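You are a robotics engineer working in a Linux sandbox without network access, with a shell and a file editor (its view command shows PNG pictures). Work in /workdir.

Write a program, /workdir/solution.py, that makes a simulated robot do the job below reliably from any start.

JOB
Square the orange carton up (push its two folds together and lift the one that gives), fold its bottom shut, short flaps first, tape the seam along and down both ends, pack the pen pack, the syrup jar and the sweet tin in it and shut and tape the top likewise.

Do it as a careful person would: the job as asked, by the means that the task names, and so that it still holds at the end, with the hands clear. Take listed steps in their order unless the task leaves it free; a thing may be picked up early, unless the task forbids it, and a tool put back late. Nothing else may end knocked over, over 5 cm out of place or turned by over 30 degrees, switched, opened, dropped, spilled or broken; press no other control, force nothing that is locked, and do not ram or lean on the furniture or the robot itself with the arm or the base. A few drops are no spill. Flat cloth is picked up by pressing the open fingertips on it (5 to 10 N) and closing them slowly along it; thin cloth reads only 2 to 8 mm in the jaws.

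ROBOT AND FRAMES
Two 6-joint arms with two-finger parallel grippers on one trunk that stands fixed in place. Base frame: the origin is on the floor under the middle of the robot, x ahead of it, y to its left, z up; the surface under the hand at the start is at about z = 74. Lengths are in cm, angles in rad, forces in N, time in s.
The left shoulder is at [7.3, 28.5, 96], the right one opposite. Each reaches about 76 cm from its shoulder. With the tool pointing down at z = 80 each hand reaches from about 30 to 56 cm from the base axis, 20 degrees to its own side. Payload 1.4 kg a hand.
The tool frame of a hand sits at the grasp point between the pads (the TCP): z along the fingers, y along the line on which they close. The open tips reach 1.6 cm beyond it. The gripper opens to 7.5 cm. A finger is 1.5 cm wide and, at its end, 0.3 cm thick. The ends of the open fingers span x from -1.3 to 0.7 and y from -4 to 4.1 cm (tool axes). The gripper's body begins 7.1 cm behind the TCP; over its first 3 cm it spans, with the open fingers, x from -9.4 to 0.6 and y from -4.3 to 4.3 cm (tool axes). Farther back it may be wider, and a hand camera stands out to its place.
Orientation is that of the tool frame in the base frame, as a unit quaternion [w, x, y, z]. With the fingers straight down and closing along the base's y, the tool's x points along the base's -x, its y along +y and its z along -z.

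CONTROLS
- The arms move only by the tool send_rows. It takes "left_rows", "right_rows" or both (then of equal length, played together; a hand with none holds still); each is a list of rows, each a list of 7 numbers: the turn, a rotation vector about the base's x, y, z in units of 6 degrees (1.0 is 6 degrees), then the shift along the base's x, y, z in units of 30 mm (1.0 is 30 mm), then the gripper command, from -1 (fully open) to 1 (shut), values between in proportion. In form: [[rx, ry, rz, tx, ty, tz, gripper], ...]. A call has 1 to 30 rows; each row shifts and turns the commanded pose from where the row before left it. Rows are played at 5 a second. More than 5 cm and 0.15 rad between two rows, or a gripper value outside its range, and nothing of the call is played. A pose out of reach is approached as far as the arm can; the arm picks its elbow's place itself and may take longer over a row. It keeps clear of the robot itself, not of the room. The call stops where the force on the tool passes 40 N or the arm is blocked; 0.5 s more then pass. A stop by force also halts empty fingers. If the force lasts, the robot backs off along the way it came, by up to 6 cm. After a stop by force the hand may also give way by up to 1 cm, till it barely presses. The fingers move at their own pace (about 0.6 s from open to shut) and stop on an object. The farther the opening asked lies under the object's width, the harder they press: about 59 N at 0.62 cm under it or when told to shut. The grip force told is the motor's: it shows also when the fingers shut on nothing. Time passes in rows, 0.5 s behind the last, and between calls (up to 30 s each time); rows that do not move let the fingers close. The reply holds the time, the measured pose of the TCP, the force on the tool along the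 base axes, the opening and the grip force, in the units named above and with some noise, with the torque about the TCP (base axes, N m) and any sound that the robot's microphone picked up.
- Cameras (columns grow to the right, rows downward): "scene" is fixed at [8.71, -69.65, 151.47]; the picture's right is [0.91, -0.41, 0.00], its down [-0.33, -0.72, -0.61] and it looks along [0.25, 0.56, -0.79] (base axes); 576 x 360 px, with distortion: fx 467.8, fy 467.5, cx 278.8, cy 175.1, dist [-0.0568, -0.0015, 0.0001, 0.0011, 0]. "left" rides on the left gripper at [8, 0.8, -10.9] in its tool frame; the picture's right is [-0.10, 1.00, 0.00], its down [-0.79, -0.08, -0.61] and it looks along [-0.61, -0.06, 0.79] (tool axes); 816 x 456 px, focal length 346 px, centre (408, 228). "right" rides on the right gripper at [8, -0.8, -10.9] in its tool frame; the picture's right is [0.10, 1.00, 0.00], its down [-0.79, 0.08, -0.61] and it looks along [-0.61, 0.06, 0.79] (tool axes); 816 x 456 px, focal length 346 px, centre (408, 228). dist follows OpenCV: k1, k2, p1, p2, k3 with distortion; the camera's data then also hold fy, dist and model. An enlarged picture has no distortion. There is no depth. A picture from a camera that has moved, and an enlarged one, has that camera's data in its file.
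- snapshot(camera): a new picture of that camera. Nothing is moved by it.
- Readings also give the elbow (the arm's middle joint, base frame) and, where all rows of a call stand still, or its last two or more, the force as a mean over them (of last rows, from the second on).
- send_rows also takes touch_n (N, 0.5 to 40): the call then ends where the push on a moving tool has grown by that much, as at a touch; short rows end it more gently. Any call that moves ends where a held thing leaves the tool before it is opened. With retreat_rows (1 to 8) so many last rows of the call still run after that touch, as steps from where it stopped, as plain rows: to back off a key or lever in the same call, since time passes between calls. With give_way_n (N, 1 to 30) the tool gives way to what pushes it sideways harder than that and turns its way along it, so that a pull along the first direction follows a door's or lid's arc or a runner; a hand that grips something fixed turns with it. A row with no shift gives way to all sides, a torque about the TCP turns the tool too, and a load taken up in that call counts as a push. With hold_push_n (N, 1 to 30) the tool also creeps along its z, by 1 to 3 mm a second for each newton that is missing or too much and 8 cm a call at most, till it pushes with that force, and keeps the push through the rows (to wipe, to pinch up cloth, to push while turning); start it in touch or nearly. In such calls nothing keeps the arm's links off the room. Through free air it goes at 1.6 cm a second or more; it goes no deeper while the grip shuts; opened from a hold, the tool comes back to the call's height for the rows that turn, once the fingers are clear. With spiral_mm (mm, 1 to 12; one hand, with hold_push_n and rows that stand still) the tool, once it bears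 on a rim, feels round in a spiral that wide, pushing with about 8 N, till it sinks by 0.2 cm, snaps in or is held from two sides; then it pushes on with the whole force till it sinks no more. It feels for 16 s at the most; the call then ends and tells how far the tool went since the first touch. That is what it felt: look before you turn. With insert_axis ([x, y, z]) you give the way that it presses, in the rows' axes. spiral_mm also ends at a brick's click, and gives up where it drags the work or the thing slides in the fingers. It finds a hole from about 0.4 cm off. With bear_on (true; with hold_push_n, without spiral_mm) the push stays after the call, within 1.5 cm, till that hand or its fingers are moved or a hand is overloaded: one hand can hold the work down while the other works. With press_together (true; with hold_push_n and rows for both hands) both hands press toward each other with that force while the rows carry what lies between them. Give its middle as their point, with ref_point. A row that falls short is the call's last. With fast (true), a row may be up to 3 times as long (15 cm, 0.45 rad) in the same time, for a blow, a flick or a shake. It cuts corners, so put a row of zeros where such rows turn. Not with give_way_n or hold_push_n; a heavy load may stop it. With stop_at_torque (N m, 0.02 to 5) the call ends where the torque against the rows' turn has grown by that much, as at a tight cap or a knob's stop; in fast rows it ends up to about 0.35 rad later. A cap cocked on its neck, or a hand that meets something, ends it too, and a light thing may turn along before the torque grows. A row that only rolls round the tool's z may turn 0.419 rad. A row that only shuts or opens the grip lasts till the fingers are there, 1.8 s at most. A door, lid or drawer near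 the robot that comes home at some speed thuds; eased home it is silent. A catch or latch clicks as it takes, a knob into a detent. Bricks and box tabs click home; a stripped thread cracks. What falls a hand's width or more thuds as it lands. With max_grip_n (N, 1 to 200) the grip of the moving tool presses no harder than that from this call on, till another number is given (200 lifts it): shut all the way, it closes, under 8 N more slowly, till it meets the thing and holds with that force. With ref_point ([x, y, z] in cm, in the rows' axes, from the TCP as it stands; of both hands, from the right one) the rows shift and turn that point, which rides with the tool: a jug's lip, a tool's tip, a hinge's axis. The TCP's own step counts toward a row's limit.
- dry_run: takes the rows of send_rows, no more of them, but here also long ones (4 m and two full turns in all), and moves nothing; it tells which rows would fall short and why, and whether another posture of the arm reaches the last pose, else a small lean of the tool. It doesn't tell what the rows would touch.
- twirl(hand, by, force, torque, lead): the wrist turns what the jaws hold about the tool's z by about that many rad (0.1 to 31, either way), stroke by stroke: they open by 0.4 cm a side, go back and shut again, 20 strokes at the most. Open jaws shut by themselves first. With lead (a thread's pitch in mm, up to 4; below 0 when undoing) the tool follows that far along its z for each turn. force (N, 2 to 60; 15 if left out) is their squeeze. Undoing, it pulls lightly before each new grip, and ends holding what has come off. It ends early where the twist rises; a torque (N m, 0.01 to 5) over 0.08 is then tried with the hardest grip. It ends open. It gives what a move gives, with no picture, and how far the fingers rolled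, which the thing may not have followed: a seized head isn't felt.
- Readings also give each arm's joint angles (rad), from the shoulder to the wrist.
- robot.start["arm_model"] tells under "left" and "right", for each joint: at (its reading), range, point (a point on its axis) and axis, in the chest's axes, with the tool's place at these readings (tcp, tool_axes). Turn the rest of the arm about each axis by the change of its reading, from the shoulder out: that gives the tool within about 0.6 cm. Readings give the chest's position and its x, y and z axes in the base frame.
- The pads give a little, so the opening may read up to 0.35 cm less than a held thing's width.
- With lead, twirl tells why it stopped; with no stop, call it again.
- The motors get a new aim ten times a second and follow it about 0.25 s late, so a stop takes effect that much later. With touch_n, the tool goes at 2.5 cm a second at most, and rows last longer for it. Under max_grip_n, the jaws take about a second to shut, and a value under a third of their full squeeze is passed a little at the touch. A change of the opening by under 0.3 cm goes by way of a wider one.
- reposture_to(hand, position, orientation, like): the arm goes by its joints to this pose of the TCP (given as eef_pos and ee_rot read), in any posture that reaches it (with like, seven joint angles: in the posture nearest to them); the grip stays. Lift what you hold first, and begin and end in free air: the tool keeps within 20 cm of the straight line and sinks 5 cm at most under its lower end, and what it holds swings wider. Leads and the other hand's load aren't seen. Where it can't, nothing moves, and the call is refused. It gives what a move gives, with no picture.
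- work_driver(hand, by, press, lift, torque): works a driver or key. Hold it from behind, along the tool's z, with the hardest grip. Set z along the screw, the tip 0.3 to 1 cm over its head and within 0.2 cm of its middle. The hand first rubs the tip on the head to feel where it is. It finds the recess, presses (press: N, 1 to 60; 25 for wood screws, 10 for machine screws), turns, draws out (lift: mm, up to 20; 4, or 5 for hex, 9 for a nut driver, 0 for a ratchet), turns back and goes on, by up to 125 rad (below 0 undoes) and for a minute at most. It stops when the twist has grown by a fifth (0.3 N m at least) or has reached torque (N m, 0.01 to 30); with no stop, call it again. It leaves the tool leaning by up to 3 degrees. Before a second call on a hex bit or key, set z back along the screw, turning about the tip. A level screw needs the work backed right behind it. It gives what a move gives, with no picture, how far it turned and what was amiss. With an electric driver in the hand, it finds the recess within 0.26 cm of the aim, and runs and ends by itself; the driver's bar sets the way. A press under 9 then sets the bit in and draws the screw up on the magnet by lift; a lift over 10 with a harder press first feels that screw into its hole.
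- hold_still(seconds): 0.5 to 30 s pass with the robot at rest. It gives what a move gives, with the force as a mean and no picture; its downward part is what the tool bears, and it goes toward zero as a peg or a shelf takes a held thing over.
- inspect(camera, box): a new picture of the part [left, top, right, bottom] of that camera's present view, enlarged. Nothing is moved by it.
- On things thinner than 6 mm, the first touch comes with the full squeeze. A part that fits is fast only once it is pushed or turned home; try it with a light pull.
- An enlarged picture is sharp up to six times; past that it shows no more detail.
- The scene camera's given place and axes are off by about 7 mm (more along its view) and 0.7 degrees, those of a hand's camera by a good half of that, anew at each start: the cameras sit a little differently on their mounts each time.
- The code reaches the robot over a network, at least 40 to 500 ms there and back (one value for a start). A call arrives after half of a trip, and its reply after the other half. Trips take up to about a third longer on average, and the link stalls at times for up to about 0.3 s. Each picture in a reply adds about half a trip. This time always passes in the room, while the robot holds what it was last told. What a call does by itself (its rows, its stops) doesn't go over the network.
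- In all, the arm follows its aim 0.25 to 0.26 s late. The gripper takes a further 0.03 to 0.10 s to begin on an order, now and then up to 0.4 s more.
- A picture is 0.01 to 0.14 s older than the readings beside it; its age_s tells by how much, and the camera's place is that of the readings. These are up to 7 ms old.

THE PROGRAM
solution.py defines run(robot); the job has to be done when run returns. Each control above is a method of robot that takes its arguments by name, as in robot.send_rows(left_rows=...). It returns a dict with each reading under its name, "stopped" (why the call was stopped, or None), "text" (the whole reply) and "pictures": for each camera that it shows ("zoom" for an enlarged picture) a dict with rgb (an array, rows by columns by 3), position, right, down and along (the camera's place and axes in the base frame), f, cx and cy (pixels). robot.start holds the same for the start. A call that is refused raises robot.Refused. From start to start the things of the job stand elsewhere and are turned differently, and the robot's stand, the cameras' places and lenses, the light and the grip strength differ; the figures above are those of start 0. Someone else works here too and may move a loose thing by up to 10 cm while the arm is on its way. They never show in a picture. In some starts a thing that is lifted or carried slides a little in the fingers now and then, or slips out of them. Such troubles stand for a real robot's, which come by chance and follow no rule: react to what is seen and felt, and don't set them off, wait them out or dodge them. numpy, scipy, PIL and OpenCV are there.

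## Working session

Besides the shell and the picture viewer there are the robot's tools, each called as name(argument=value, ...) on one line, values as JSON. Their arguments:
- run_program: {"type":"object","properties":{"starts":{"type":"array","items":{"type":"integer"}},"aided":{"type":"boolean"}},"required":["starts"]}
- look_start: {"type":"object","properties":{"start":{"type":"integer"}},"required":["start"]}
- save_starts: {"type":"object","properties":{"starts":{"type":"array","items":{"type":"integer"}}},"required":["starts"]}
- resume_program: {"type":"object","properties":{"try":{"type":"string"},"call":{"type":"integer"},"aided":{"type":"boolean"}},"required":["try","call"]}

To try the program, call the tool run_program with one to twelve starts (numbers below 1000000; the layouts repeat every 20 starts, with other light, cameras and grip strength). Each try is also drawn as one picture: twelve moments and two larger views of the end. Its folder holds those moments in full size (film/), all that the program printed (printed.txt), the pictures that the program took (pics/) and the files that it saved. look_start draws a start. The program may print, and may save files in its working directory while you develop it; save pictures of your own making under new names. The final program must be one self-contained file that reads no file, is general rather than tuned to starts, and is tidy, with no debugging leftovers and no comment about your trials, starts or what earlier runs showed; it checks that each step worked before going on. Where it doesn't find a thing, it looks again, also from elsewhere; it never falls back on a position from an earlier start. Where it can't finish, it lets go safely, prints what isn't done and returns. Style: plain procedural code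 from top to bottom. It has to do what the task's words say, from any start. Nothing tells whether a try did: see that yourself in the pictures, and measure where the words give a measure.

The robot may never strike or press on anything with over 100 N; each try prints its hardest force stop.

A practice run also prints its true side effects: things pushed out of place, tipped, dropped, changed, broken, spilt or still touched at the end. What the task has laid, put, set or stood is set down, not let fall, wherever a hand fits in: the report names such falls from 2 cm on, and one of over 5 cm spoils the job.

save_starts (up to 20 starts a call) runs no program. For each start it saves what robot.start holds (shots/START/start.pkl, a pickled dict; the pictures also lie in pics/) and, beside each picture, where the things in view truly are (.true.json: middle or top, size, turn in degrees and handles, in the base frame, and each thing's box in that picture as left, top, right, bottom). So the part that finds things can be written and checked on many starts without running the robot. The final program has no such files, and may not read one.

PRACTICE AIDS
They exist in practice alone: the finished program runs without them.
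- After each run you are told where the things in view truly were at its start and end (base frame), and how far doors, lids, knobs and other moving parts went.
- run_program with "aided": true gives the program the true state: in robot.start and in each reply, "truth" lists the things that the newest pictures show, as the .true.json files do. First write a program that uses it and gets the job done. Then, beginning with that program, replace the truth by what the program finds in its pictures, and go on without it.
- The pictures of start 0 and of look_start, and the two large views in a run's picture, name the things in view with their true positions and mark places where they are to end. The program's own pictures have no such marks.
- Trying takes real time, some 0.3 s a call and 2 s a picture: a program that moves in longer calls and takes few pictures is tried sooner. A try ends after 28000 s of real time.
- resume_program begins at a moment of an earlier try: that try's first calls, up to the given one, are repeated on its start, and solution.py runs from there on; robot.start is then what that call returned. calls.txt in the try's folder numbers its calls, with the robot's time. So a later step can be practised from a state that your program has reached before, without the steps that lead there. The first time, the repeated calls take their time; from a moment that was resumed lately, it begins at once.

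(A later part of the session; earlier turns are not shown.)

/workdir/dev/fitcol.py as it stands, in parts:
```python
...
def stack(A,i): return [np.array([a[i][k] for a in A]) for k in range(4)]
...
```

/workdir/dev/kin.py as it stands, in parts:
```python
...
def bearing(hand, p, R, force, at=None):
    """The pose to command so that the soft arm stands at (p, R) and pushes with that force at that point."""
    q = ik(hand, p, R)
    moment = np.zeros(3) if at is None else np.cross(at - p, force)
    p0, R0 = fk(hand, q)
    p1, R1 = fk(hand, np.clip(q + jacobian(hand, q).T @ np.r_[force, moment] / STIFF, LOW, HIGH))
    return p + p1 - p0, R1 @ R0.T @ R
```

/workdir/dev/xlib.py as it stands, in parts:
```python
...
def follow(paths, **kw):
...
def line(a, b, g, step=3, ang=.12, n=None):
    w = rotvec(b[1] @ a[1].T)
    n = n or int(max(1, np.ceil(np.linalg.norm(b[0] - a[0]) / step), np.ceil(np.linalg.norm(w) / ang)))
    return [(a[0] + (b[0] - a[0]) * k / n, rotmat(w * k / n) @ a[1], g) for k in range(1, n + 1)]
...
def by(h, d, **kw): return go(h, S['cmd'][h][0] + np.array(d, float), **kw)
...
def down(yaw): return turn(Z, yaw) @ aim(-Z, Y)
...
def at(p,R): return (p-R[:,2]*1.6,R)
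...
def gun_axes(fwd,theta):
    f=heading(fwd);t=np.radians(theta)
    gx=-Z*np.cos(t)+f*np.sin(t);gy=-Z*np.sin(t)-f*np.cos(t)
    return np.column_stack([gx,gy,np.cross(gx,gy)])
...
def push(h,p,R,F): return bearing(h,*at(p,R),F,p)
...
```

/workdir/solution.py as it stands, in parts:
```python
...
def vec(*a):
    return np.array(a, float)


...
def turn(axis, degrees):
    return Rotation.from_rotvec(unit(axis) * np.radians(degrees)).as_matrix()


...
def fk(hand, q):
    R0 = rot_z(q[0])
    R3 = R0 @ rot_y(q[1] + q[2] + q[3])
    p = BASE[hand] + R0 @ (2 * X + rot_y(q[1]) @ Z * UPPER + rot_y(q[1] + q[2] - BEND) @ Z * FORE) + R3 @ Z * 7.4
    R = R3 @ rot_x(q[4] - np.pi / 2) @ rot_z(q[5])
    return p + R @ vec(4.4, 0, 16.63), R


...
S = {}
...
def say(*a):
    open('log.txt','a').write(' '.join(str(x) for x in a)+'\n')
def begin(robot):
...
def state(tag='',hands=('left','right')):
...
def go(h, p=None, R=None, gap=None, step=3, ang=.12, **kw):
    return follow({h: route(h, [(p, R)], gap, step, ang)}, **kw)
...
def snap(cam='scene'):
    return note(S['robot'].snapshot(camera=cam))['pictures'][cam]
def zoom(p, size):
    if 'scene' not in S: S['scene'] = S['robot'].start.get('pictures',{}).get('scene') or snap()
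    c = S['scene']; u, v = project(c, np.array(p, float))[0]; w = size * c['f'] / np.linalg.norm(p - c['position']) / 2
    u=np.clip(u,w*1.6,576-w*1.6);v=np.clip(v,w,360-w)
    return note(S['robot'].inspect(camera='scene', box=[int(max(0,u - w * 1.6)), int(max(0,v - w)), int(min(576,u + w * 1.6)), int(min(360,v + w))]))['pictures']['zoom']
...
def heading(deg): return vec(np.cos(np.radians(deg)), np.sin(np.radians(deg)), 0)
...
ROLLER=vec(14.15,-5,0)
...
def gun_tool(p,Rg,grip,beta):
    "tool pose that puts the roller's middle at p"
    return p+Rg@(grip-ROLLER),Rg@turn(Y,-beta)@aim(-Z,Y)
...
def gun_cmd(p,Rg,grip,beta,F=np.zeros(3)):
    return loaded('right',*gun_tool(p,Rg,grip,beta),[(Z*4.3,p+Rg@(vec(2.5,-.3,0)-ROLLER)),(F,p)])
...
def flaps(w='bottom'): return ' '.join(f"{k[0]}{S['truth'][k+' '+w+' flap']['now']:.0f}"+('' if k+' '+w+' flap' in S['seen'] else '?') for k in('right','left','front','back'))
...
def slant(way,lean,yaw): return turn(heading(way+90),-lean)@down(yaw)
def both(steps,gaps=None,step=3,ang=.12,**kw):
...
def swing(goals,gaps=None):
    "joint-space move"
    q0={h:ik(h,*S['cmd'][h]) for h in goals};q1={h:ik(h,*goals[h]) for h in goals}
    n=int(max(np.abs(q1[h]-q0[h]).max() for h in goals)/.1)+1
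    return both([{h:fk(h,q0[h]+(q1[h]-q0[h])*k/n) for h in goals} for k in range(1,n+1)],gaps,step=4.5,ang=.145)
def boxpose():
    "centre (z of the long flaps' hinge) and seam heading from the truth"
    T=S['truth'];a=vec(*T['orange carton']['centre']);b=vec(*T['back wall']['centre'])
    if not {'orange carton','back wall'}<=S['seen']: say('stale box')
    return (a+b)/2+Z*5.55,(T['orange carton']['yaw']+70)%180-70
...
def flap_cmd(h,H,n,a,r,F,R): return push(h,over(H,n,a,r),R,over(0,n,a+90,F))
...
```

```bash
cd /workdir && ./lg; ./sheet - 4 1 16 0.6 zoom
```

```text
73 r101 l46 f0 b0 L(28.4 -4.3 93.7) F(0.3 -0.3 -5.1)  ft=1 lb=46 rb=101 rw=88 C(36.9 3.1 87.1)-165,90
75 r131 l46 f0 b0 L(28.2 -4.2 90.1) F(-0.3 -0.8 -5.0)  ft=1 lb=46 rb=131 rw=88 C(36.2 3.1 87.1)-164,90
77 r137 l46 f-0 b0 L(29.1 -4.0 90.2) F(0.8 -0.6 -2.4) g4.33 ft=1 lb=46 rb=137 rw=86 C(36.7 3.2 87.1)-164,90
79 r148 l46 f-0 b0 L(28.9 -4.1 90.2) F(0.7 -0.3 -2.1) g3.0 ft=1 lb=46 rb=148 rw=86 C(37.2 3.3 87.1)-164,90
STOP stopped in row 3 (left hand): the held thing left the tool; the commanded pose is now the measured one []
81 r155 l46 f-0 b0 L(28.7 -4.2 90.2) F(-0.1 0.0 -0.0) g2.24 ft=1 lb=46 rb=155 rw=86 C(37.3 3.3 87.1)-163,90
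83 r102 l46 f-0 b0 L(27.4 -4.5 102.9) F(0.1 0.3 0.7)  ft=1 lb=46 rb=102 rw=87 C(35.5 3.0 87.1)-161,90
88 r88 l103 f-0 b0 L(46.0 1.2 94.3) F(-0.7 0.3 -3.9)  ft=1 lb=103 rb=88 rw=87 C(35.5 3.0 87.1)-161,90
90 r88 l135 f-0 b0 L(45.7 1.4 90.6) F(0.8 0.1 -4.8)  ft=1 lb=135 rb=88 rw=87 C(35.5 3.0 87.1)-161,90
92 r88 l140 f-0 b0 L(44.6 1.1 90.1) F(0.0 0.3 -0.5) g5.17 ft=1 lb=140 rb=88 rw=87 C(35.4 3.2 87.1)-162,90
STOP stopped in row 3 (left hand): the held thing left the tool; the commanded pose is now the measured one []
94 r88 l154 f-0 b0 L(44.9 1.2 90.3) F(0.1 -0.0 -0.0) g3.0 ft=1 lb=154 rb=88 rw=87 C(34.7 3.0 87.2)-163,90
STOP stopped in row 3 (left hand): the held thing left the tool; the commanded pose is now the measured one []
96 r88 l166 f-0 b0 L(45.3 1.2 90.3) F(-0.0 -0.0 -0.0) g1.9 ft=1 lb=166 rb=88 rw=87 C(34.4 2.8 87.1)-163,90
98 r88 l172 f-0 b0 L(45.5 1.3 90.2) F(1.3 0.4 -2.4) g1.37 ft=1 lb=172 rb=88 rw=87 C(34.4 2.8 87.1)-163,90
100 r88 l96 f-0 b0 L(46.5 1.7 102.7) F(-0.5 -0.3 1.0)  bt=1 ft=1 lb=96 rb=88 rw=87 C(36.5 3.9 87.1)-166,90
100 141.7 s inspect
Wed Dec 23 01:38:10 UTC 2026
/workdir/runs/034_start18 13
```

View /workdir/v/a.png

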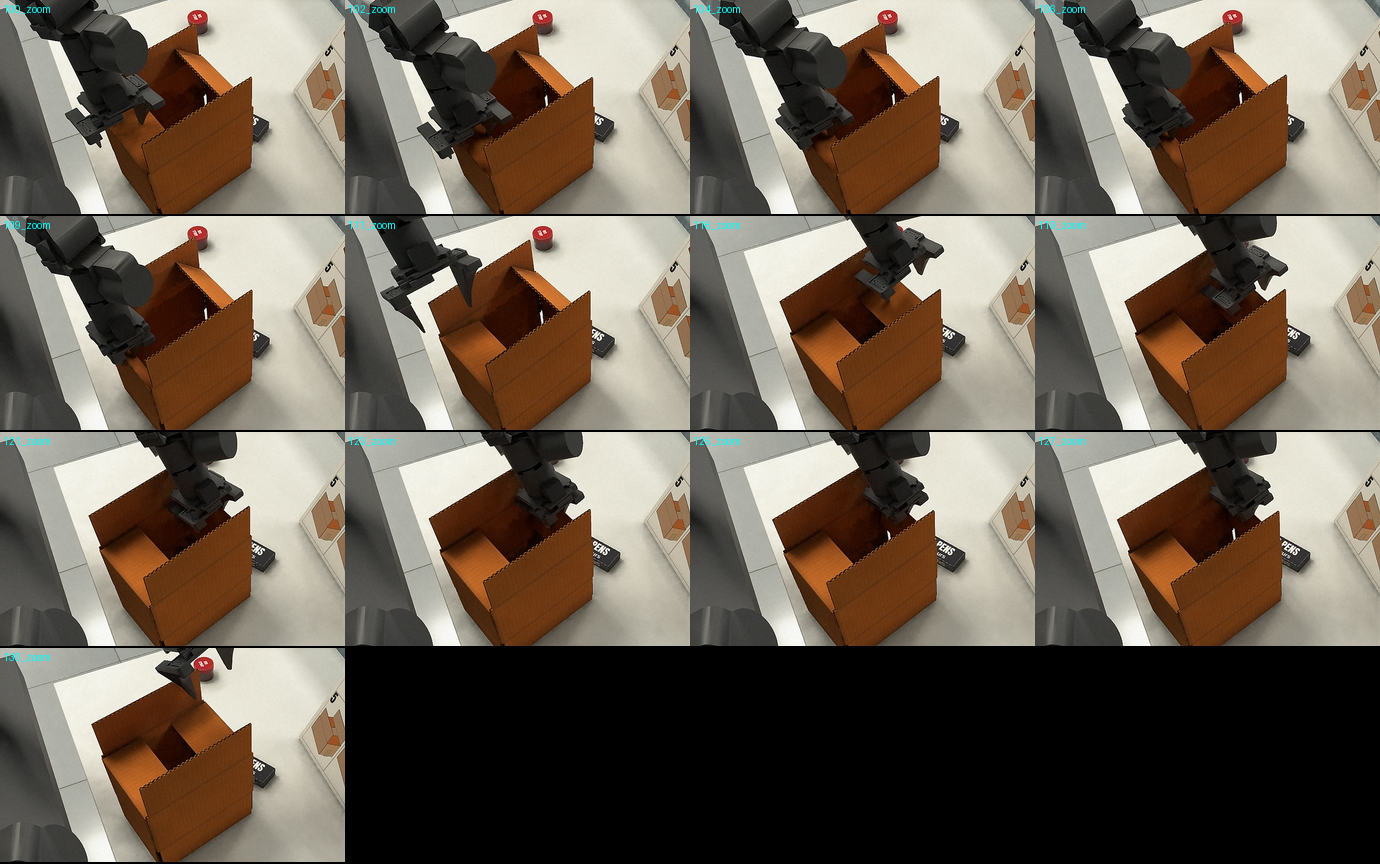

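```bash
cd /workdir
grep -n "def run" -A22 runs/017_start3/solution.py | head -40
./mk 34 100 <<'E'
def run(robot):
    begin(robot);snap()
    c,yaw=boxpose();w=heading(yaw+90);sg={'left':1,'right':-1}
    R={'left':slant(yaw-70,42,yaw),'right':slant(yaw+55,45,yaw-20)}
    def P(a,r,F=0): return {h:flap_cmd(h,c+w*sg[h]*7.8,-w*sg[h],a,r,F,R[h]) for h in R}
    swing(P(-20,11),{'left':0,'right':0});both([P(-30,7)],max_grip_n=200)
    both([P(-5,6),P(10,5.5,3),P(25,5.5,5)],step=1);zoom(c,36);state(flaps())
    both([P(45,5.5,6),P(70,5.5,7)],step=1);zoom(c,36);state(flaps())
    both([P(90,5.5,8)],step=1);zoom(c,36);state(flaps())
    both([P(90,5.5,16)],step=1);zoom(c,36);state(flaps())
    both([P(60,5.5),P(30,6),P(0,9)],step=2);zoom(c,36);state(flaps())
    swing({'right':fk('right',vec(-.3,-.9,2.2,1.3,1.57,0))},{'right':7.5});zoom(c,36);state(flaps())
    h='right';G=vec(40.1,-46.3,76.9);Rg=turn(Z,9);grip=vec(-5.5,-2,0);beta=35
    p,R=gun_tool(G+Rg@ROLLER,Rg,grip,beta)
    swing({h:(p+Z*8,R)});go(h,p,R,step=1.5);go(h,gap=0);go(h);state('grip',[h])
    both([{h:gun_cmd(G+Rg@ROLLER+Z*z,Rg,grip,beta)} for z in(0,3,25)],step=2);snap();state('lift',[h]);say(S['truth'].get('red tape gun'))
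E
```

```text
223:def run(robot):
224-    begin(robot)
225-    T=S['truth'];g=T['red tape gun'];G=np.array(g['centre']);Rg=turn(Z,g['yaw'])
226-    grip=vec(-5.5,-2,0);beta=25
227-    p,R=gun_tool(G+Rg@ROLLER,Rg,grip,beta)
228-    follow({'right':route('right',[(p+Z*8,R)],gap=5),'left':route('left',[(vec(32,32,95),None)])})
229-    go('right',p,step=1.5);by('right',[0,0,0]);state('at',['right'])
230-    go('right',gap=0);state('shut',['right']);snap('right')
231-    by('right',[0,0,8],step=1);by('right',[0,0,0]);state('up',['right']);snap('right');say(T['red tape gun']);say(S['r']['right_ft_force'],S['r']['right_ft_torque'],np.degrees(rotvec(pose('right')[1]@S['cmd']['right'][1].T)))
232-    by('right',[0,0,8])
233-    go('right',*gun_tool(vec(47,-31,82),gun_axes(115,-50),grip,beta));by('right',[0,0,0]);state('use',['right']);snap('right');say(T['red tape gun']);snap()
```

resume_program(try="034_start18", call=100, aided=true)

```text
start 18: the program ran to its end; ended at 173 s after 21 calls; force stops 0; side effects: kit gun is still touched; picture: runs/035_start18/film.png
truly, at the start (base frame, cm): orange carton middle [33.8, -3.1, 74.2], turned -76.0 degrees; pen pack middle [52.5, 2.1, 75.1], turned -57.0 degrees; orange carton inside top [29.0, -4.3, 81.8], turned -76.0 degrees; syrup jar middle [55.7, 31.8, 75.9], turned -92.0 degrees; sweet tin middle [44.6, 18.7, 75.4], turned 117.0 degrees; orange carton back wall middle [37.5, -17.7, 75.1], turned to 178.0 degrees (shut 90.0, open 0.0); orange carton back bottom flap middle [28.4, -20.0, 75.1], turned to 0.0 degrees (shut 90.0, open 0.0); orange carton front bottom flap middle [24.7, -5.4, 74.2], turned to 0.0 degrees (shut 90.0, open 0.0); orange carton left wall middle [33.1, -0.2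, 74.8], turned to 2.0 degrees (shut 90.0, open 0.0); orange carton left bottom flap middle [24.3, -2.4, 74.8], turned to 0.0 degrees (shut 90.0, open 0.0); orange carton right wall middle [38.2, -20.6, 74.4], turned to 2.0 degrees (shut 90.0, open 0.0); orange carton right bottom flap middle [29.5, -22.8, 74.4], turned to -0.0 degrees (shut 90.0, open 0.0); orange carton back top flap middle [46.6, -15.4, 75.1], turned to 0.0 degrees (shut 90.0, open 0.0); orange carton front top flap middle [42.9, -0.8, 74.2], turned to 0.0 degrees (shut 90.0, open 0.0); orange carton left top flap middle [41.8, 2.0, 74.8], turned to 0.0 degrees (shut 90.0, open 0.0); orange carton right top flap middle [46.9, -18.4, 74.4], turned to -0.0 degrees (shut 90.0, open 0.0)
truly, at the end (base frame, cm): orange carton middle [35.7, 7.5, 87.1], turned -168.0 degrees; pen pack middle [52.8, 2.3, 75.1], turned -60.0 degrees; orange carton inside top [37.3, 0.0, 92.1], turned -168.0 degrees; syrup jar middle [55.7, 31.8, 75.9], turned -92.0 degrees; orange carton front bottom flap middle [36.3, 4.6, 95.1], turned to 50.7 degrees (shut 90.0, open 0.0); red tape gun middle [40.0, -46.4, 101.5], turned 9.0 degrees; orange carton right bottom flap middle [30.3, -1.7, 92.3], turned to 89.9 degrees (shut 90.0, open 0.0); orange carton left bottom flap middle [43.7, 1.6, 91.9], turned to 96.3 degrees (shut 90.0, open 0.0); orange carton back bottom flap middle [38.3, -7.5, 96.5], turned to 1.4 degrees (shut 90.0, open 0.0); orange carton right wall middle [26.5, -2.3, 87.1], turned to 87.4 degrees (shut 90.0, open 0.0); orange carton left wall middle [47.4, 2.2, 87.1], turned to 87.4 degrees (shut 90.0, open 0.0); orange carton back wall middle [38.3, -7.6, 87.1], turned to 92.6 degrees (shut 90.0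, open 0.0); orange carton front top flap middle [35.7, 7.5, 77.8], turned to 1.2 degrees (shut 90.0, open 0.0); orange carton right top flap middle [26.5, -2.3, 78.2], turned to 0.1 degrees (shut 90.0, open 0.0); orange carton left top flap middle [47.4, 2.2, 78.2], turned to 0.1 degrees (shut 90.0, open 0.0); orange carton back top flap middle [38.3, -7.7, 77.8], turned to -1.4 degrees (shut 90.0, open 0.0)
truly, parts that move: orange carton back wall turns from 90 (shut) to 0 (open) degrees: 178 at the start, 92 to 178 on the way, 92.6 at the end; orange carton back bottom flap turns from 90 (shut) to 0 (open) degrees: 0 at the start, 0 to 12.3 on the way, 1.4 at the end; orange carton front bottom flap turns from 90 (shut) to 0 (open) degrees: 0 at the start, -0.1 to 90.5 on the way, 50.7 at the end; orange carton left wall turns from 90 (shut) to 0 (open) degrees: 2 at the start, 2 to 88 on the way, 87.4 at the end; orange carton left bottom flap turns from 90 (shut) to 0 (open) degrees: 0 at the start, 0 to 172 on the way, 96.3 at the end; orange carton right wall turns from 90 (shut) to 0 (open) degrees: 2 at the start, 2 to 88 on the way, 87.4 at the end; orange carton right bottom flap turns from 90 (shut) to 0 (open) degrees: -0 at the start, -0 to 156 on the way, 89.9 at the end; orange carton back top flap turns from 90 (shut) to 0 (open) degrees: 0 at the start, -4.6 to 0.6 on the way, -1.4 at the end
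```

```bash
cd /workdir && ./lg; ./sheet - 4 2 16 0.6
```

```text
105 r88 l96 f17 b12 L(35.6 3.4 98.7) F(2.5 -8.0 -4.5)  R(39.4 -11.1 98.2) F(-0.9 8.8 -2.8)  bb=12 bt=1 fb=17 ft=1 lb=96 rb=88 rw=87 C(36.5 4.0 87.1)-167,90
107 r91 l96 f90 b1 L(36.2 1.1 94.7) F(1.3 -5.7 -7.6)  R(39.1 -9.4 94.3) F(-1.5 8.4 -5.0)  bb=1 bt=-3 fb=90 ft=10 lb=96 rb=91 rw=87 C(35.9 6.4 87.1)-166,90
109 r91 l96 f90 b1 L(36.3 0.9 94.4) F(3.8 -9.5 -15.8)  R(39.0 -9.3 94.1) F(2.7 12.4 -14.8)  bb=1 bt=-4 fb=90 ft=11 lb=96 rb=91 rw=87 C(35.9 6.5 87.0)-166,90
111 r92 l96 f90 b1 L(36.2 1.1 93.8) F(2.8 -8.1 -22.8)  R(39.0 -9.4 93.5) F(1.6 10.4 -22.1)  bb=1 bt=-5 fb=90 ft=11 lb=96 rb=92 rw=87 C(35.9 6.6 87.0)-166,90
113 r90 l96 f51 b1 L(35.5 4.8 102.5) F(-0.4 0.8 1.2)  R(39.5 -12.3 102.5) F(-0.4 -0.6 1.3)  bb=1 bt=-1 fb=51 ft=1 lb=96 rb=90 rw=87 C(35.7 7.5 87.1)-168,90
115 r90 l96 f51 b1 L(35.5 4.8 102.5) F(-0.4 0.8 1.1)  R(17.5 -33.5 101.9) F(-0.5 0.3 0.6)  bb=1 bt=-1 fb=51 ft=1 lb=96 rb=90 rw=87 C(35.7 7.5 87.1)-168,90
119 grip R(35.2 -49.5 77.0) F(-0.5 0.6 0.9) g2.2 bb=1 bt=-1 fb=51 ft=1 lb=96 rb=90 rw=87 C(35.7 7.5 87.1)-168,90
121 lift R(35.2 -49.3 101.6) F(-0.4 1.7 7.5) g2.17 bb=1 bt=-1 fb=51 ft=1 lb=96 rb=90 rw=87 C(35.7 7.5 87.1)-168,90
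{'name': 'red tape gun', 'centre': [39.9, -46.3, 101.4], 'size': [30.7, 12.5, 5.8], 'yaw': 9.0, 'tilt': 1, 'foot_top_z': [98.3, 104.5], 'handles': [[31.0, -49.5, 101.4]]}
121 172.4 s snapshot
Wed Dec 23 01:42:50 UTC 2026
/workdir/runs/035_start18 7
```

View /workdir/v/a.png

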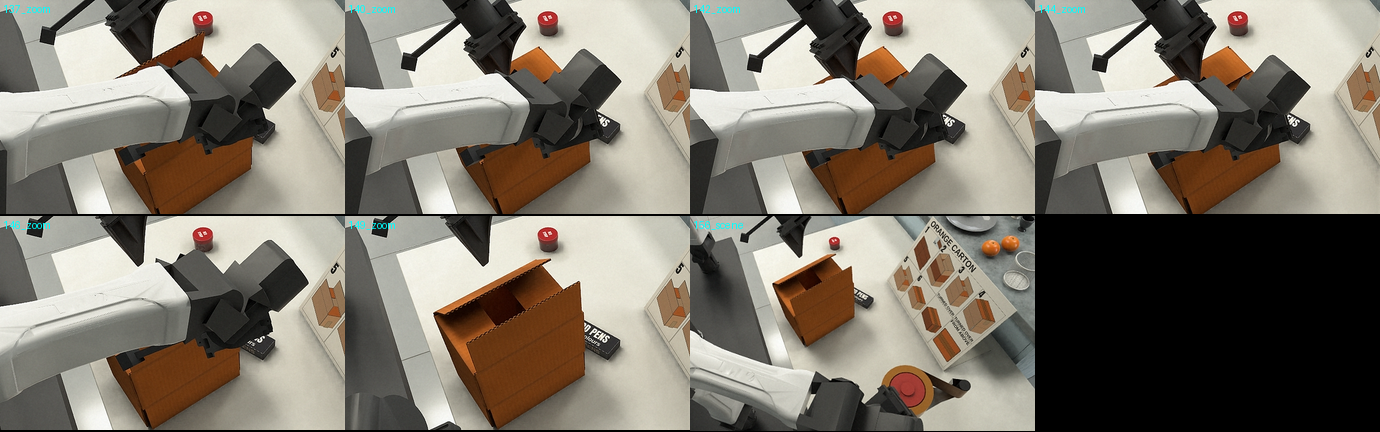

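```bash
cd /workdir && cat >> dev/xlib.py <<'E'
AWAY={'right':fk('right',vec(-.3,-.9,2.2,1.3,1.57,0)),'left':fk('left',vec(0,-.9,2.2,1.3,1.57,0))}
def crease(sg,la,g=1.0,h='left'):
    snap();c,yaw=boxpose();s=heading(yaw);w=heading(yaw+90);H=c+s*sg*10.6-Z*.35+w*2;n=-s*sg
    R=turn(w,-la*sg)@turn(s,-22)@down(yaw-90);R0=turn(s,-12)@R
    y=R[:,1]*np.sign(R[:,1]@n)
    def inner(x,z,F=0,g=7.5): p=H+n*x+Z*z;return bearing(h,*at(p-y*g/2,R),-Z*F,p)
    swing({h:at(H+Z*9.5,R0)},{h:7.5})
    both([{h:inner(3.5,5.5)}])
    both([{h:inner(*a)} for a in((3.8,3.3,1),(4.7,1.8,4),(5,0,5),(4.7,-2,5),(4.2,-3.5,5))],step=1)
    P=[]
    for k in np.linspace(7.5,g,12): P+=[(*inner(min(k-.3,4.2),-3.5,3,k),1-k/3.75)]
    r=follow({h:P+P[-1:]*2},max_grip_n=25)
    if r['stopped']: follow({h:line(S['cmd'][h],P[-1],P[-1][2])+P[-1:]*4})
    snap();state(flaps(),[h])
    follow({h:[(*inner(min(k-.3,5),-3.3,1,k),1-k/3.75) for k in np.linspace(g,7.5,7)]})
    both([{h:inner(6,0)},{h:inner(6,3)},{h:at(H+Z*9.5,R0)}],{h:7.5});snap();state(flaps(),[h])
def longflaps():
    snap();c,yaw=boxpose();w=heading(yaw+90);sg={'left':1,'right':-1}
    R={'left':slant(yaw-70,42,yaw),'right':slant(yaw+55,45,yaw-20)}
    def P(a,r,F=0): return {h:flap_cmd(h,c+w*sg[h]*7.8,-w*sg[h],a,r,F,R[h]) for h in R}
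    swing(P(-20,11),{'left':0,'right':0});both([P(-30,7)],max_grip_n=200)
    both([P(-5,6),P(10,5.5,3),P(25,5.5,5)],step=1);snap();state(flaps())
    both([P(45,5.5,6),P(70,5.5,7)],step=1);snap();state(flaps())
    both([P(90,5.5,8)],step=1);zoom(c,36);state(flaps())
    both([P(60,5.5),P(30,6),P(0,9)],step=2)
    swing({'right':AWAY['right']},{'right':7.5});zoom(c,36);state(flaps(),[])
GRIP=vec(-5.5,-2,0)
def getgun(G,yaw,beta):
    h='right';Rg=turn(Z,yaw)
    p,R=gun_tool(G+Rg@ROLLER,Rg,GRIP,beta)
    swing({h:(p+Z*8,R)});go(h,p,R,step=1.5);go(h,gap=0);go(h)
    both([{h:gun_cmd(G+Rg@ROLLER+Z*z,Rg,GRIP,beta)} for z in(0,3,25)],step=2);state('lift',[h])
E
./mk 31 66 <<'E'
def run(robot):
    begin(robot)
    by('right',[-2,-2,3]);swing({'right':AWAY['right']})
    crease(-1,3);crease(1,10);longflaps();getgun(vec(40.1,-46.3,76.9),9,35)
E
```

```text
(no output)
```

resume_program(try="031_start18", call=66, aided=true)

```text
start 18: the program ran to its end; ended at 167 s after 37 calls; force stops 0; side effects: kit gun is still touched; picture: runs/036_start18/film.png
truly, at the start (base frame, cm): orange carton middle [33.8, -3.1, 74.2], turned -76.0 degrees; pen pack middle [52.5, 2.1, 75.1], turned -57.0 degrees; orange carton inside top [29.0, -4.3, 81.8], turned -76.0 degrees; syrup jar middle [55.7, 31.8, 75.9], turned -92.0 degrees; sweet tin middle [44.6, 18.7, 75.4], turned 117.0 degrees; orange carton back wall middle [37.5, -17.7, 75.1], turned to 178.0 degrees (shut 90.0, open 0.0); orange carton back bottom flap middle [28.4, -20.0, 75.1], turned to 0.0 degrees (shut 90.0, open 0.0); orange carton front bottom flap middle [24.7, -5.4, 74.2], turned to 0.0 degrees (shut 90.0, open 0.0); orange carton left wall middle [33.1, -0.2, 74.8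], turned to 2.0 degrees (shut 90.0, open 0.0); orange carton left bottom flap middle [24.3, -2.4, 74.8], turned to 0.0 degrees (shut 90.0, open 0.0); orange carton right wall middle [38.2, -20.6, 74.4], turned to 2.0 degrees (shut 90.0, open 0.0); orange carton right bottom flap middle [29.5, -22.8, 74.4], turned to -0.0 degrees (shut 90.0, open 0.0); orange carton back top flap middle [46.6, -15.4, 75.1], turned to 0.0 degrees (shut 90.0, open 0.0); orange carton front top flap middle [42.9, -0.8, 74.2], turned to 0.0 degrees (shut 90.0, open 0.0); orange carton left top flap middle [41.8, 2.0, 74.8], turned to 0.0 degrees (shut 90.0, open 0.0); orange carton right top flap middle [46.9, -18.4, 74.4], turned to -0.0 degrees (shut 90.0, open 0.0)
truly, at the end (base frame, cm): orange carton middle [36.1, 7.5, 87.1], turned -166.0 degrees; pen pack middle [52.8, 2.3, 75.1], turned -60.0 degrees; orange carton inside top [37.9, 0.0, 92.1], turned -166.0 degrees; syrup jar middle [55.7, 31.8, 75.9], turned -92.0 degrees; orange carton front bottom flap middle [36.8, 4.7, 95.2], turned to 49.4 degrees (shut 90.0, open 0.0); red tape gun middle [40.0, -46.3, 101.3], turned 9.0 degrees; orange carton right bottom flap middle [30.9, -1.8, 92.3], turned to 90.9 degrees (shut 90.0, open 0.0); orange carton left bottom flap middle [44.2, 1.7, 92.1], turned to 93.8 degrees (shut 90.0, open 0.0); orange carton back bottom flap middle [39.1, -7.5, 96.5], turned to 1.4 degrees (shut 90.0, open 0.0); orange carton right wall middle [27.2, -2.6, 87.1], turned to 87.4 degrees (shut 90.0, open 0.0); orange carton left wall middle [48.0, 2.5, 87.1], turned to 87.4 degrees (shut 90.0, open 0.0); orange carton back wall middle [39.1, -7.6, 87.1], turned to 92.6 degrees (shut 90.0, open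 0.0); orange carton front top flap middle [36.1, 7.4, 77.8], turned to 1.3 degrees (shut 90.0, open 0.0); orange carton right top flap middle [27.2, -2.5, 78.2], turned to 0.1 degrees (shut 90.0, open 0.0); orange carton left top flap middle [48.0, 2.5, 78.2], turned to 0.1 degrees (shut 90.0, open 0.0); orange carton back top flap middle [39.1, -7.7, 77.8], turned to -1.4 degrees (shut 90.0, open 0.0)
truly, parts that move: orange carton back wall turns from 90 (shut) to 0 (open) degrees: 178 at the start, 92 to 178 on the way, 92.6 at the end; orange carton back bottom flap turns from 90 (shut) to 0 (open) degrees: 0 at the start, 0 to 12.5 on the way, 1.4 at the end; orange carton front bottom flap turns from 90 (shut) to 0 (open) degrees: 0 at the start, -0.3 to 90.4 on the way, 49.4 at the end; orange carton left wall turns from 90 (shut) to 0 (open) degrees: 2 at the start, 2 to 88 on the way, 87.4 at the end; orange carton left bottom flap turns from 90 (shut) to 0 (open) degrees: 0 at the start, 0 to 172 on the way, 93.8 at the end; orange carton right wall turns from 90 (shut) to 0 (open) degrees: 2 at the start, 2 to 88 on the way, 87.4 at the end; orange carton right bottom flap turns from 90 (shut) to 0 (open) degrees: -0 at the start, -0 to 172 on the way, 90.9 at the end; orange carton back top flap turns from 90 (shut) to 0 (open) degrees: 0 at the start, -4.4 to 0.8 on the way, -1.4 at the end
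```

```bash
cd /workdir && ./lg
```

```text
74 r172 l46 f-0 b0 L(28.2 -4.3 90.0) F(-0.1 -0.3 -2.3) g0.95 ft=1 lb=46 rb=172 rw=86 C(37.4 3.4 87.1)-163,90
77 r107 l46 f-0 b0 L(28.0 -4.3 103.2) F(0.6 -1.0 -0.8)  ft=1 lb=46 rb=107 rw=87 C(35.6 3.1 87.1)-161,90
83 r90 l172 f-0 b0 L(45.8 1.5 90.3) F(2.1 -0.2 -4.1) g1.25 bt=1 ft=1 lb=172 rb=90 rw=87 C(34.8 3.1 87.2)-163,90
86 r90 l94 f-0 b0 L(46.4 1.8 102.5) F(-0.1 0.0 1.3)  bt=1 ft=1 lb=94 rb=90 rw=87 C(36.9 3.8 87.1)-166,90
91 r90 l94 f20 b12 L(36.2 2.9 98.9) F(2.6 -7.0 -4.6)  R(40.0 -11.2 98.0) F(-1.5 8.0 -3.0)  bb=12 bt=1 fb=20 ft=1 lb=94 rb=90 rw=87 C(36.9 3.8 87.1)-166,90
93 r90 l94 f90 b1 L(36.6 0.7 94.7) F(1.1 -4.4 -6.5)  R(39.2 -9.2 94.3) F(-0.9 8.1 -5.3)  bb=1 bt=-3 fb=90 ft=8 lb=94 rb=90 rw=87 C(36.1 6.6 87.1)-165,90
95 r91 l94 f90 b1 L(36.7 0.7 94.4) F(4.0 -8.8 -15.7)  R(39.2 -9.1 94.0) F(2.4 11.0 -14.2)  bb=1 bt=-4 fb=90 ft=10 lb=94 rb=91 rw=87 C(36.1 6.8 87.1)-165,90
98 r91 l94 f49 b1 bb=1 bt=-1 fb=49 ft=1 lb=94 rb=91 rw=87 C(36.1 7.5 87.1)-166,90
103 lift R(35.2 -49.3 101.5) F(0.1 1.4 7.3) g2.17 bb=1 bt=-1 fb=49 ft=1 lb=94 rb=91 rw=87 C(36.1 7.5 87.1)-166,90
103 166.7 s send_rows
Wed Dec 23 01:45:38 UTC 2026
```

```bash
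cd /workdir && cat dev/top.py | head -40; ls runs/0{17,19,20}*/pics | head -60; cat runs/003_start5/pics/002_zoom.json; python3 -c "
import json,glob
for f in glob.glob('shots/5/pics/*.true.json'):
  print([t for t in json.load(open(f))['things'] if 'gun' in t['name']])"
```

```text
import json,pickle,numpy as np,cv2
ims=[]
for s in range(20):
    d=pickle.load(open(f'shots/{s}/start.pkl','rb'));p=d['pictures']['scene']
    k=2
    xs=np.arange(100,-10,-1/k);ys=np.arange(70,-130,-1/k)
    P=np.stack(list(np.meshgrid(xs,ys,indexing='ij'))+[np.full((len(xs),len(ys)),74)],-1)
    q=(P-p['position'])@np.array([p['right'],p['down'],p['along']]).T;q=q[...,:2]/q[...,2:];r2=np.minimum((q**2).sum(-1,keepdims=True),2);q=q*(1+p['dist'][0]*r2)*p['f']+[p['cx'],p['cy']]
    im=cv2.remap(p['rgb'],q[...,0].astype('f4'),q[...,1].astype('f4'),cv2.INTER_LINEAR)
    for x in(20,40,60):
        for y in range(-100,61,20): cv2.circle(im,(int((70-y)*k),int((100-x)*k)),2 if y==0 else 1,(0,0,255),-1)
    cv2.putText(im,str(s),(5,15),0,.5,(0,255,0));ims.append(im)
cv2.imwrite('v/a.png',np.vstack([np.hstack(ims[r*4:r*4+4]) for r in range(5)])[...,::-1])
runs/017_start3/pics:
000_left.json
000_left.png
000_right.json
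000_right.png
000_scene.json
000_scene.png
006_right.json
006_right.png
009_right.json
009_right.png
015_right.json
015_right.png
016_scene.json
016_scene.png

runs/019_start3/pics:
019_zoom.json
019_zoom.png
029_zoom.json
029_zoom.png
036_zoom.json
036_zoom.png

runs/020_start3/pics:
022_zoom.json
022_zoom.png
025_zoom.json
025_zoom.png
034_zoom.json
034_zoom.png
037_zoom.json
037_zoom.png
046_zoom.json
046_zoom.png
049_zoom.json
049_zoom.png
058_zoom.json
058_zoom.png
061_zoom.json
061_zoom.png
{"position": [3.7, -88.79, 168.03], "right": [0.8226, -0.5686, 0.0], "down": [-0.3977, -0.5754, -0.7146], "along": [0.4063, 0.5879, -0.6995], "f": 1660.7, "cx": -4.1, "cy": -287.1, "age_s": 0.098}[{'name': 'red tape gun', 'centre': [47.9, -56.4, 76.9], 'size': [30.7, 12.5, 5.8], 'yaw': -21.0, 'tilt': 0, 'foot_top_z': [74.0, 79.8], 'handles': [[38.5, -54.7, 76.9]], 'box': [284, 279, 431, 345]}]
[{'name': 'red tape gun', 'centre': [47.9, -56.4, 76.9], 'size': [30.7, 12.5, 5.8], 'yaw': -21.0, 'tilt': 0, 'foot_top_z': [74.0, 79.8], 'handles': [[38.5, -54.7, 76.9]], 'box': [0, 57, 116, 314]}]
[{'name': 'red tape gun', 'centre': [47.9, -56.4, 76.9], 'size': [30.7, 12.5, 5.8], 'yaw': -21.0, 'tilt': 0, 'foot_top_z': [74.0, 79.8], 'handles': [[38.5, -54.7, 76.9]]}]
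```

```bash
cd /workdir && ./mk 36 98 <<'E'
def run(robot):
    begin(robot)
    snap();c,yaw=boxpose();w=heading(yaw+90);sg={'left':1,'right':-1}
    R={'left':slant(yaw-70,42,yaw),'right':slant(yaw+55,45,yaw-20)}
    def P(h,a,r,F=0): return {h:flap_cmd(h,c+w*sg[h]*7.8,-w*sg[h],a,r,F,R[h])}
    def stop(h,d,F=0): return {h:push(h,c+w*sg[h]*(7.9+d)-Z*1.5,R[h],-w*sg[h]*F)}
    swing(P('left',-30,8)|P('right',-20,11),{'left':0,'right':0})
    both([stop('left',2)|P('right',-50,10)])
    c=c-w*3.5
    both([stop('left',0)|P('right',-25,7)],step=1);snap();state(flaps())
    both([stop('left',0,F*np.cos(np.radians(a)))|P('right',a,r,F) for a,r,F in((-5,6.2,0),(3,6.2,5),(25,6.2,6),(45,6,6),(70,6,7),(90,6,9))],step=1);snap();state(flaps())
    both([stop('left',2)|P('right',60,6),P('left',-50,7)|P('right',30,6),P('left',-20,9)|P('right',0,9)],step=2)
    swing({'right':AWAY['right']},{'right':7.5});zoom(c,36);state(flaps(),[])
    swing({'right':(vec(47,-46,88),slant(0,35,0))});snap('right')
    getgun(vec(40.1,-46.3,76.9),9,35)
    swing({'right':gun_cmd(vec(50,-22,92),gun_axes(190,-45),GRIP,35),'left':(vec(42,-2,105),slant(-80,100,-80))});snap('left');zoom(vec(46,-22,96),30);snap('right');state()
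E
```

```text
(no output)
```

resume_program(try="036_start18", call=98, aided=true)

```text
start 18: the program ran to its end; ended at 191 s after 21 calls; force stops 0; side effects: kit gun is still touched; picture: runs/037_start18/film.png
truly, at the start (base frame, cm): orange carton middle [33.8, -3.1, 74.2], turned -76.0 degrees; pen pack middle [52.5, 2.1, 75.1], turned -57.0 degrees; orange carton inside top [29.0, -4.3, 81.8], turned -76.0 degrees; syrup jar middle [55.7, 31.8, 75.9], turned -92.0 degrees; sweet tin middle [44.6, 18.7, 75.4], turned 117.0 degrees; orange carton back wall middle [37.5, -17.7, 75.1], turned to 178.0 degrees (shut 90.0, open 0.0); orange carton back bottom flap middle [28.4, -20.0, 75.1], turned to 0.0 degrees (shut 90.0, open 0.0); orange carton front bottom flap middle [24.7, -5.4, 74.2], turned to 0.0 degrees (shut 90.0, open 0.0); orange carton left wall middle [33.1, -0.2, 74.8], turned to 2.0 degrees (shut 90.0, open 0.0); orange carton left bottom flap middle [24.3, -2.4, 74.8], turned to 0.0 degrees (shut 90.0, open 0.0); orange carton right wall middle [38.2, -20.6, 74.4], turned to 2.0 degrees (shut 90.0, open 0.0); orange carton right bottom flap middle [29.5, -22.8, 74.4], turned to -0.0 degrees (shut 90.0, open 0.0); orange carton back top flap middle [46.6, -15.4, 75.1], turned to 0.0 degrees (shut 90.0, open 0.0); orange carton front top flap middle [42.9, -0.8, 74.2], turned to 0.0 degrees (shut 90.0, open 0.0); orange carton left top flap middle [41.8, 2.0, 74.8], turned to 0.0 degrees (shut 90.0, open 0.0); orange carton right top flap middle [46.9, -18.4, 74.4], turned to -0.0 degrees (shut 90.0, open 0.0)
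truly, at the end (base frame, cm): orange carton middle [36.2, 4.7, 87.1], turned -164.0 degrees; pen pack middle [52.8, 2.3, 75.1], turned -60.0 degrees; syrup jar middle [55.7, 31.8, 75.9], turned -92.0 degrees; red tape gun middle [43.6, -23.9, 105.3], turned 9.0 degrees; orange carton back bottom flap middle [39.1, -7.5, 95.3], turned to 47.1 degrees (shut 90.0, open 0.0); orange carton front bottom flap middle [37.0, 1.9, 95.2], turned to 49.3 degrees (shut 90.0, open 0.0); orange carton left bottom flap middle [44.6, -0.7, 92.1], turned to 93.8 degrees (shut 90.0, open 0.0); orange carton right bottom flap middle [31.5, -4.8, 92.3], turned to 90.5 degrees (shut 90.0, open 0.0); orange carton back wall middle [39.9, -10.2, 87.1], turned to 92.4 degrees (shut 90.0, open 0.0); orange carton right wall middle [27.8, -5.7, 87.1], turned to 87.6 degrees (shut 90.0, open 0.0); orange carton back top flap middle [39.9, -10.3, 77.8], turned to -1.1 degrees (shut 90.0, open 0.0); orange carton right top flap middle [27.8, -5.7, 78.2], turned to 0.1 degrees (shut 90.0, open 0.0); leaflet middle [76.0, -16.7, 87.3], turned -92.0 degrees
truly, parts that move: orange carton back wall turns from 90 (shut) to 0 (open) degrees: 178 at the start, 91.7 to 178 on the way, 92.4 at the end; orange carton back bottom flap turns from 90 (shut) to 0 (open) degrees: 0 at the start, 0 to 90.3 on the way, 47.1 at the end; orange carton front bottom flap turns from 90 (shut) to 0 (open) degrees: 0 at the start, -0.3 to 90.4 on the way, 49.3 at the end; orange carton left wall turns from 90 (shut) to 0 (open) degrees: 2 at the start, 2 to 88.3 on the way, 87.6 at the end; orange carton left bottom flap turns from 90 (shut) to 0 (open) degrees: 0 at the start, 0 to 172 on the way, 93.8 at the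 end; orange carton right wall turns from 90 (shut) to 0 (open) degrees: 2 at the start, 2 to 88.3 on the way, 87.6 at the end; orange carton right bottom flap turns from 90 (shut) to 0 (open) degrees: -0 at the start, -0 to 172 on the way, 90.5 at the end; orange carton back top flap turns from 90 (shut) to 0 (open) degrees: 0 at the start, -4.4 to 0.8 on the way, -1.1 at the end
```

```bash
cd /workdir && ./lg; ls runs/037*/pics; ./sheet - 2 -4 99 1.3
```

```text
103 r91 l94 f49 b1 L(35.6 5.3 92.2) F(0.8 -1.0 -1.7)  R(40.7 -15.1 100.0) F(0.5 0.7 -0.5)  bb=1 fb=49 ft=1 lb=94 rb=91 rw=87 C(36.5 4.5 87.1)-164,90
105 r91 l94 f49 b90 L(35.9 5.0 92.3) F(0.0 0.5 0.1)  R(38.8 -7.1 94.3) F(1.5 5.8 -13.1)  bb=90 bt=-2 fb=49 ft=8 lb=94 rb=91 rw=88 C(36.5 4.1 87.1)-165,90
108 r90 l94 f49 b47 bb=47 bt=-1 fb=49 ft=2 lb=94 rb=90 rw=88 C(36.2 4.7 87.1)-164,90
115 lift R(35.2 -49.2 101.6) F(-0.2 1.4 7.5) g2.17 bb=47 bt=-1 fb=49 ft=2 lb=94 rb=90 rw=88 C(36.2 4.7 87.1)-164,90
119  L(42.1 -1.9 105.2) F(0.1 -0.6 0.3)  R(38.4 -24.2 108.0) F(4.6 1.7 4.0) g2.17 bb=47 bt=-1 fb=49 lb=94 rb=90 rw=88 C(36.2 4.7 87.1)-164,90
119 191.2 s snapshot
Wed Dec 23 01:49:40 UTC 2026
132_zoom.json
132_zoom.png
133_scene.json
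133_scene.png
137_scene.json
137_scene.png
139_scene.json
139_scene.png
142_zoom.json
142_zoom.png
145_right.json
145_right.png
153_left.json
153_left.png
154_zoom.json
154_zoom.png
155_right.json
155_right.png
/workdir/runs/037_start18 4
```

View /workdir/v/a.png

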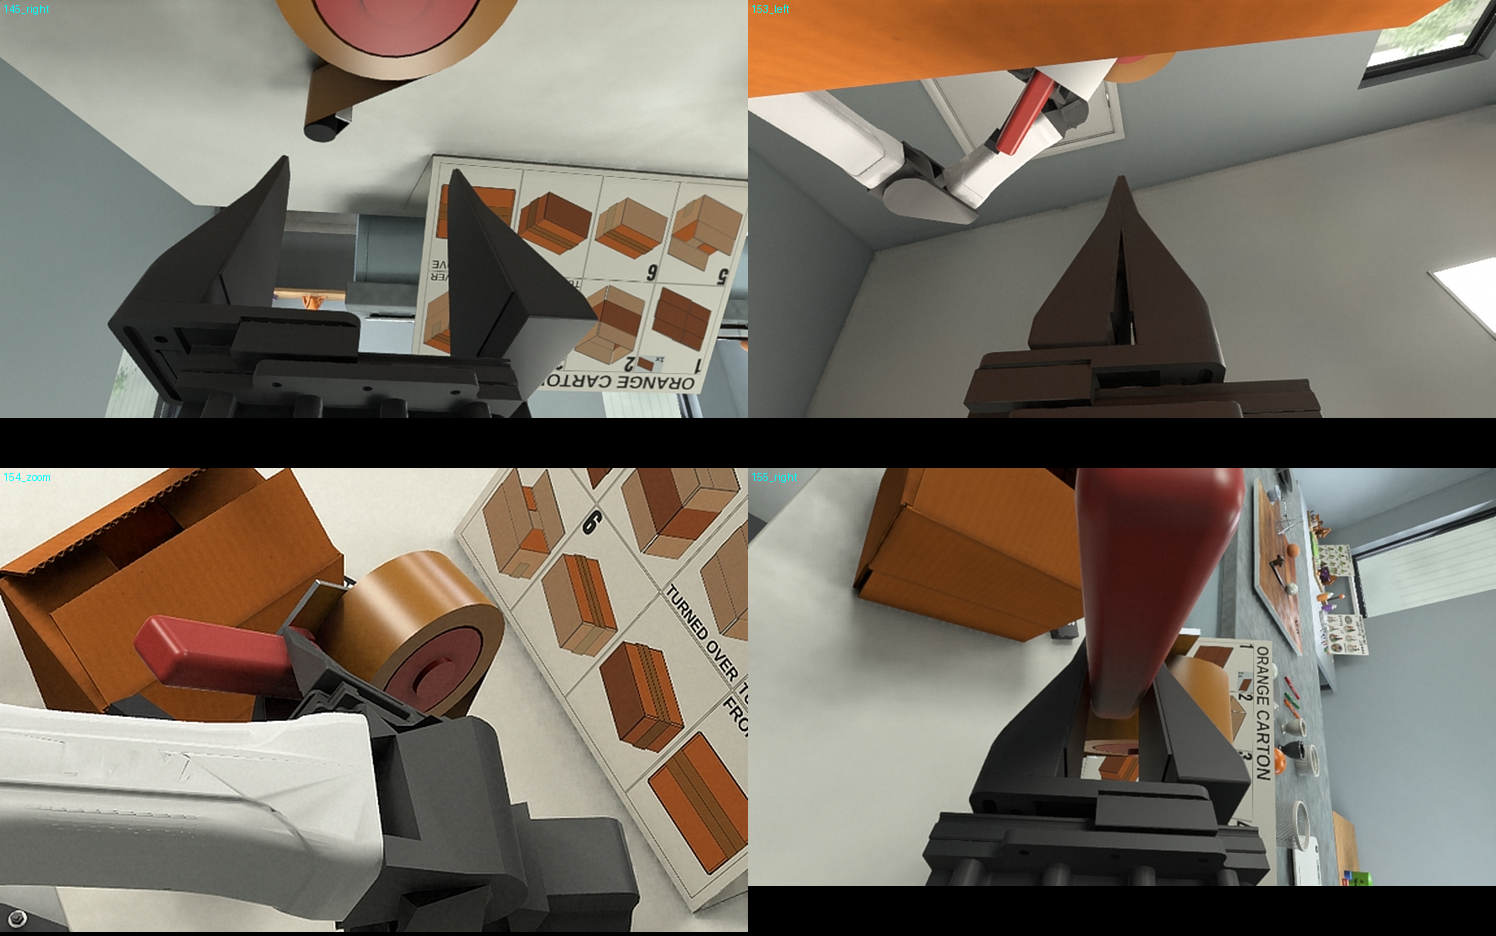

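```bash
cd /workdir && python3 - <<'E'
import json,numpy as np,cv2,sys
sys.path.insert(0,'dev');from kin import *
c=json.load(open('runs/003_start5/pics/002_zoom.json'));im=cv2.imread('runs/003_start5/pics/002_zoom.png');print(im.shape)
G=vec(47.9,-56.4,0);R=turn(Z,-21);out=[]
for z in(74.15,79.6):
    k=22;xs=np.arange(-8,20,1/k);ys=np.arange(8,-10,-1/k);a,b=np.meshgrid(xs,ys)
    P=np.stack([a,b,0*a+z],-1)@R.T+G
    q=(P-c['position'])@np.array([c['right'],c['down'],c['along']]).T;q=q[...,:2]/q[...,2:]*c['f']+[c['cx'],c['cy']]
    o=cv2.remap(im,q[...,0].astype('f4'),q[...,1].astype('f4'),cv2.INTER_CUBIC)
    for x in range(-8,20,2):
        for y in range(-10,8,2): cv2.circle(o,(int((x+8)*k),int((8-y)*k)),3 if x%10==0 and y==0 else 1,(0,255,0),-1)
    out.append(o)
cv2.imwrite('v/a.png',np.hstack(out))
E
```

```text
(358, 576, 3)
```

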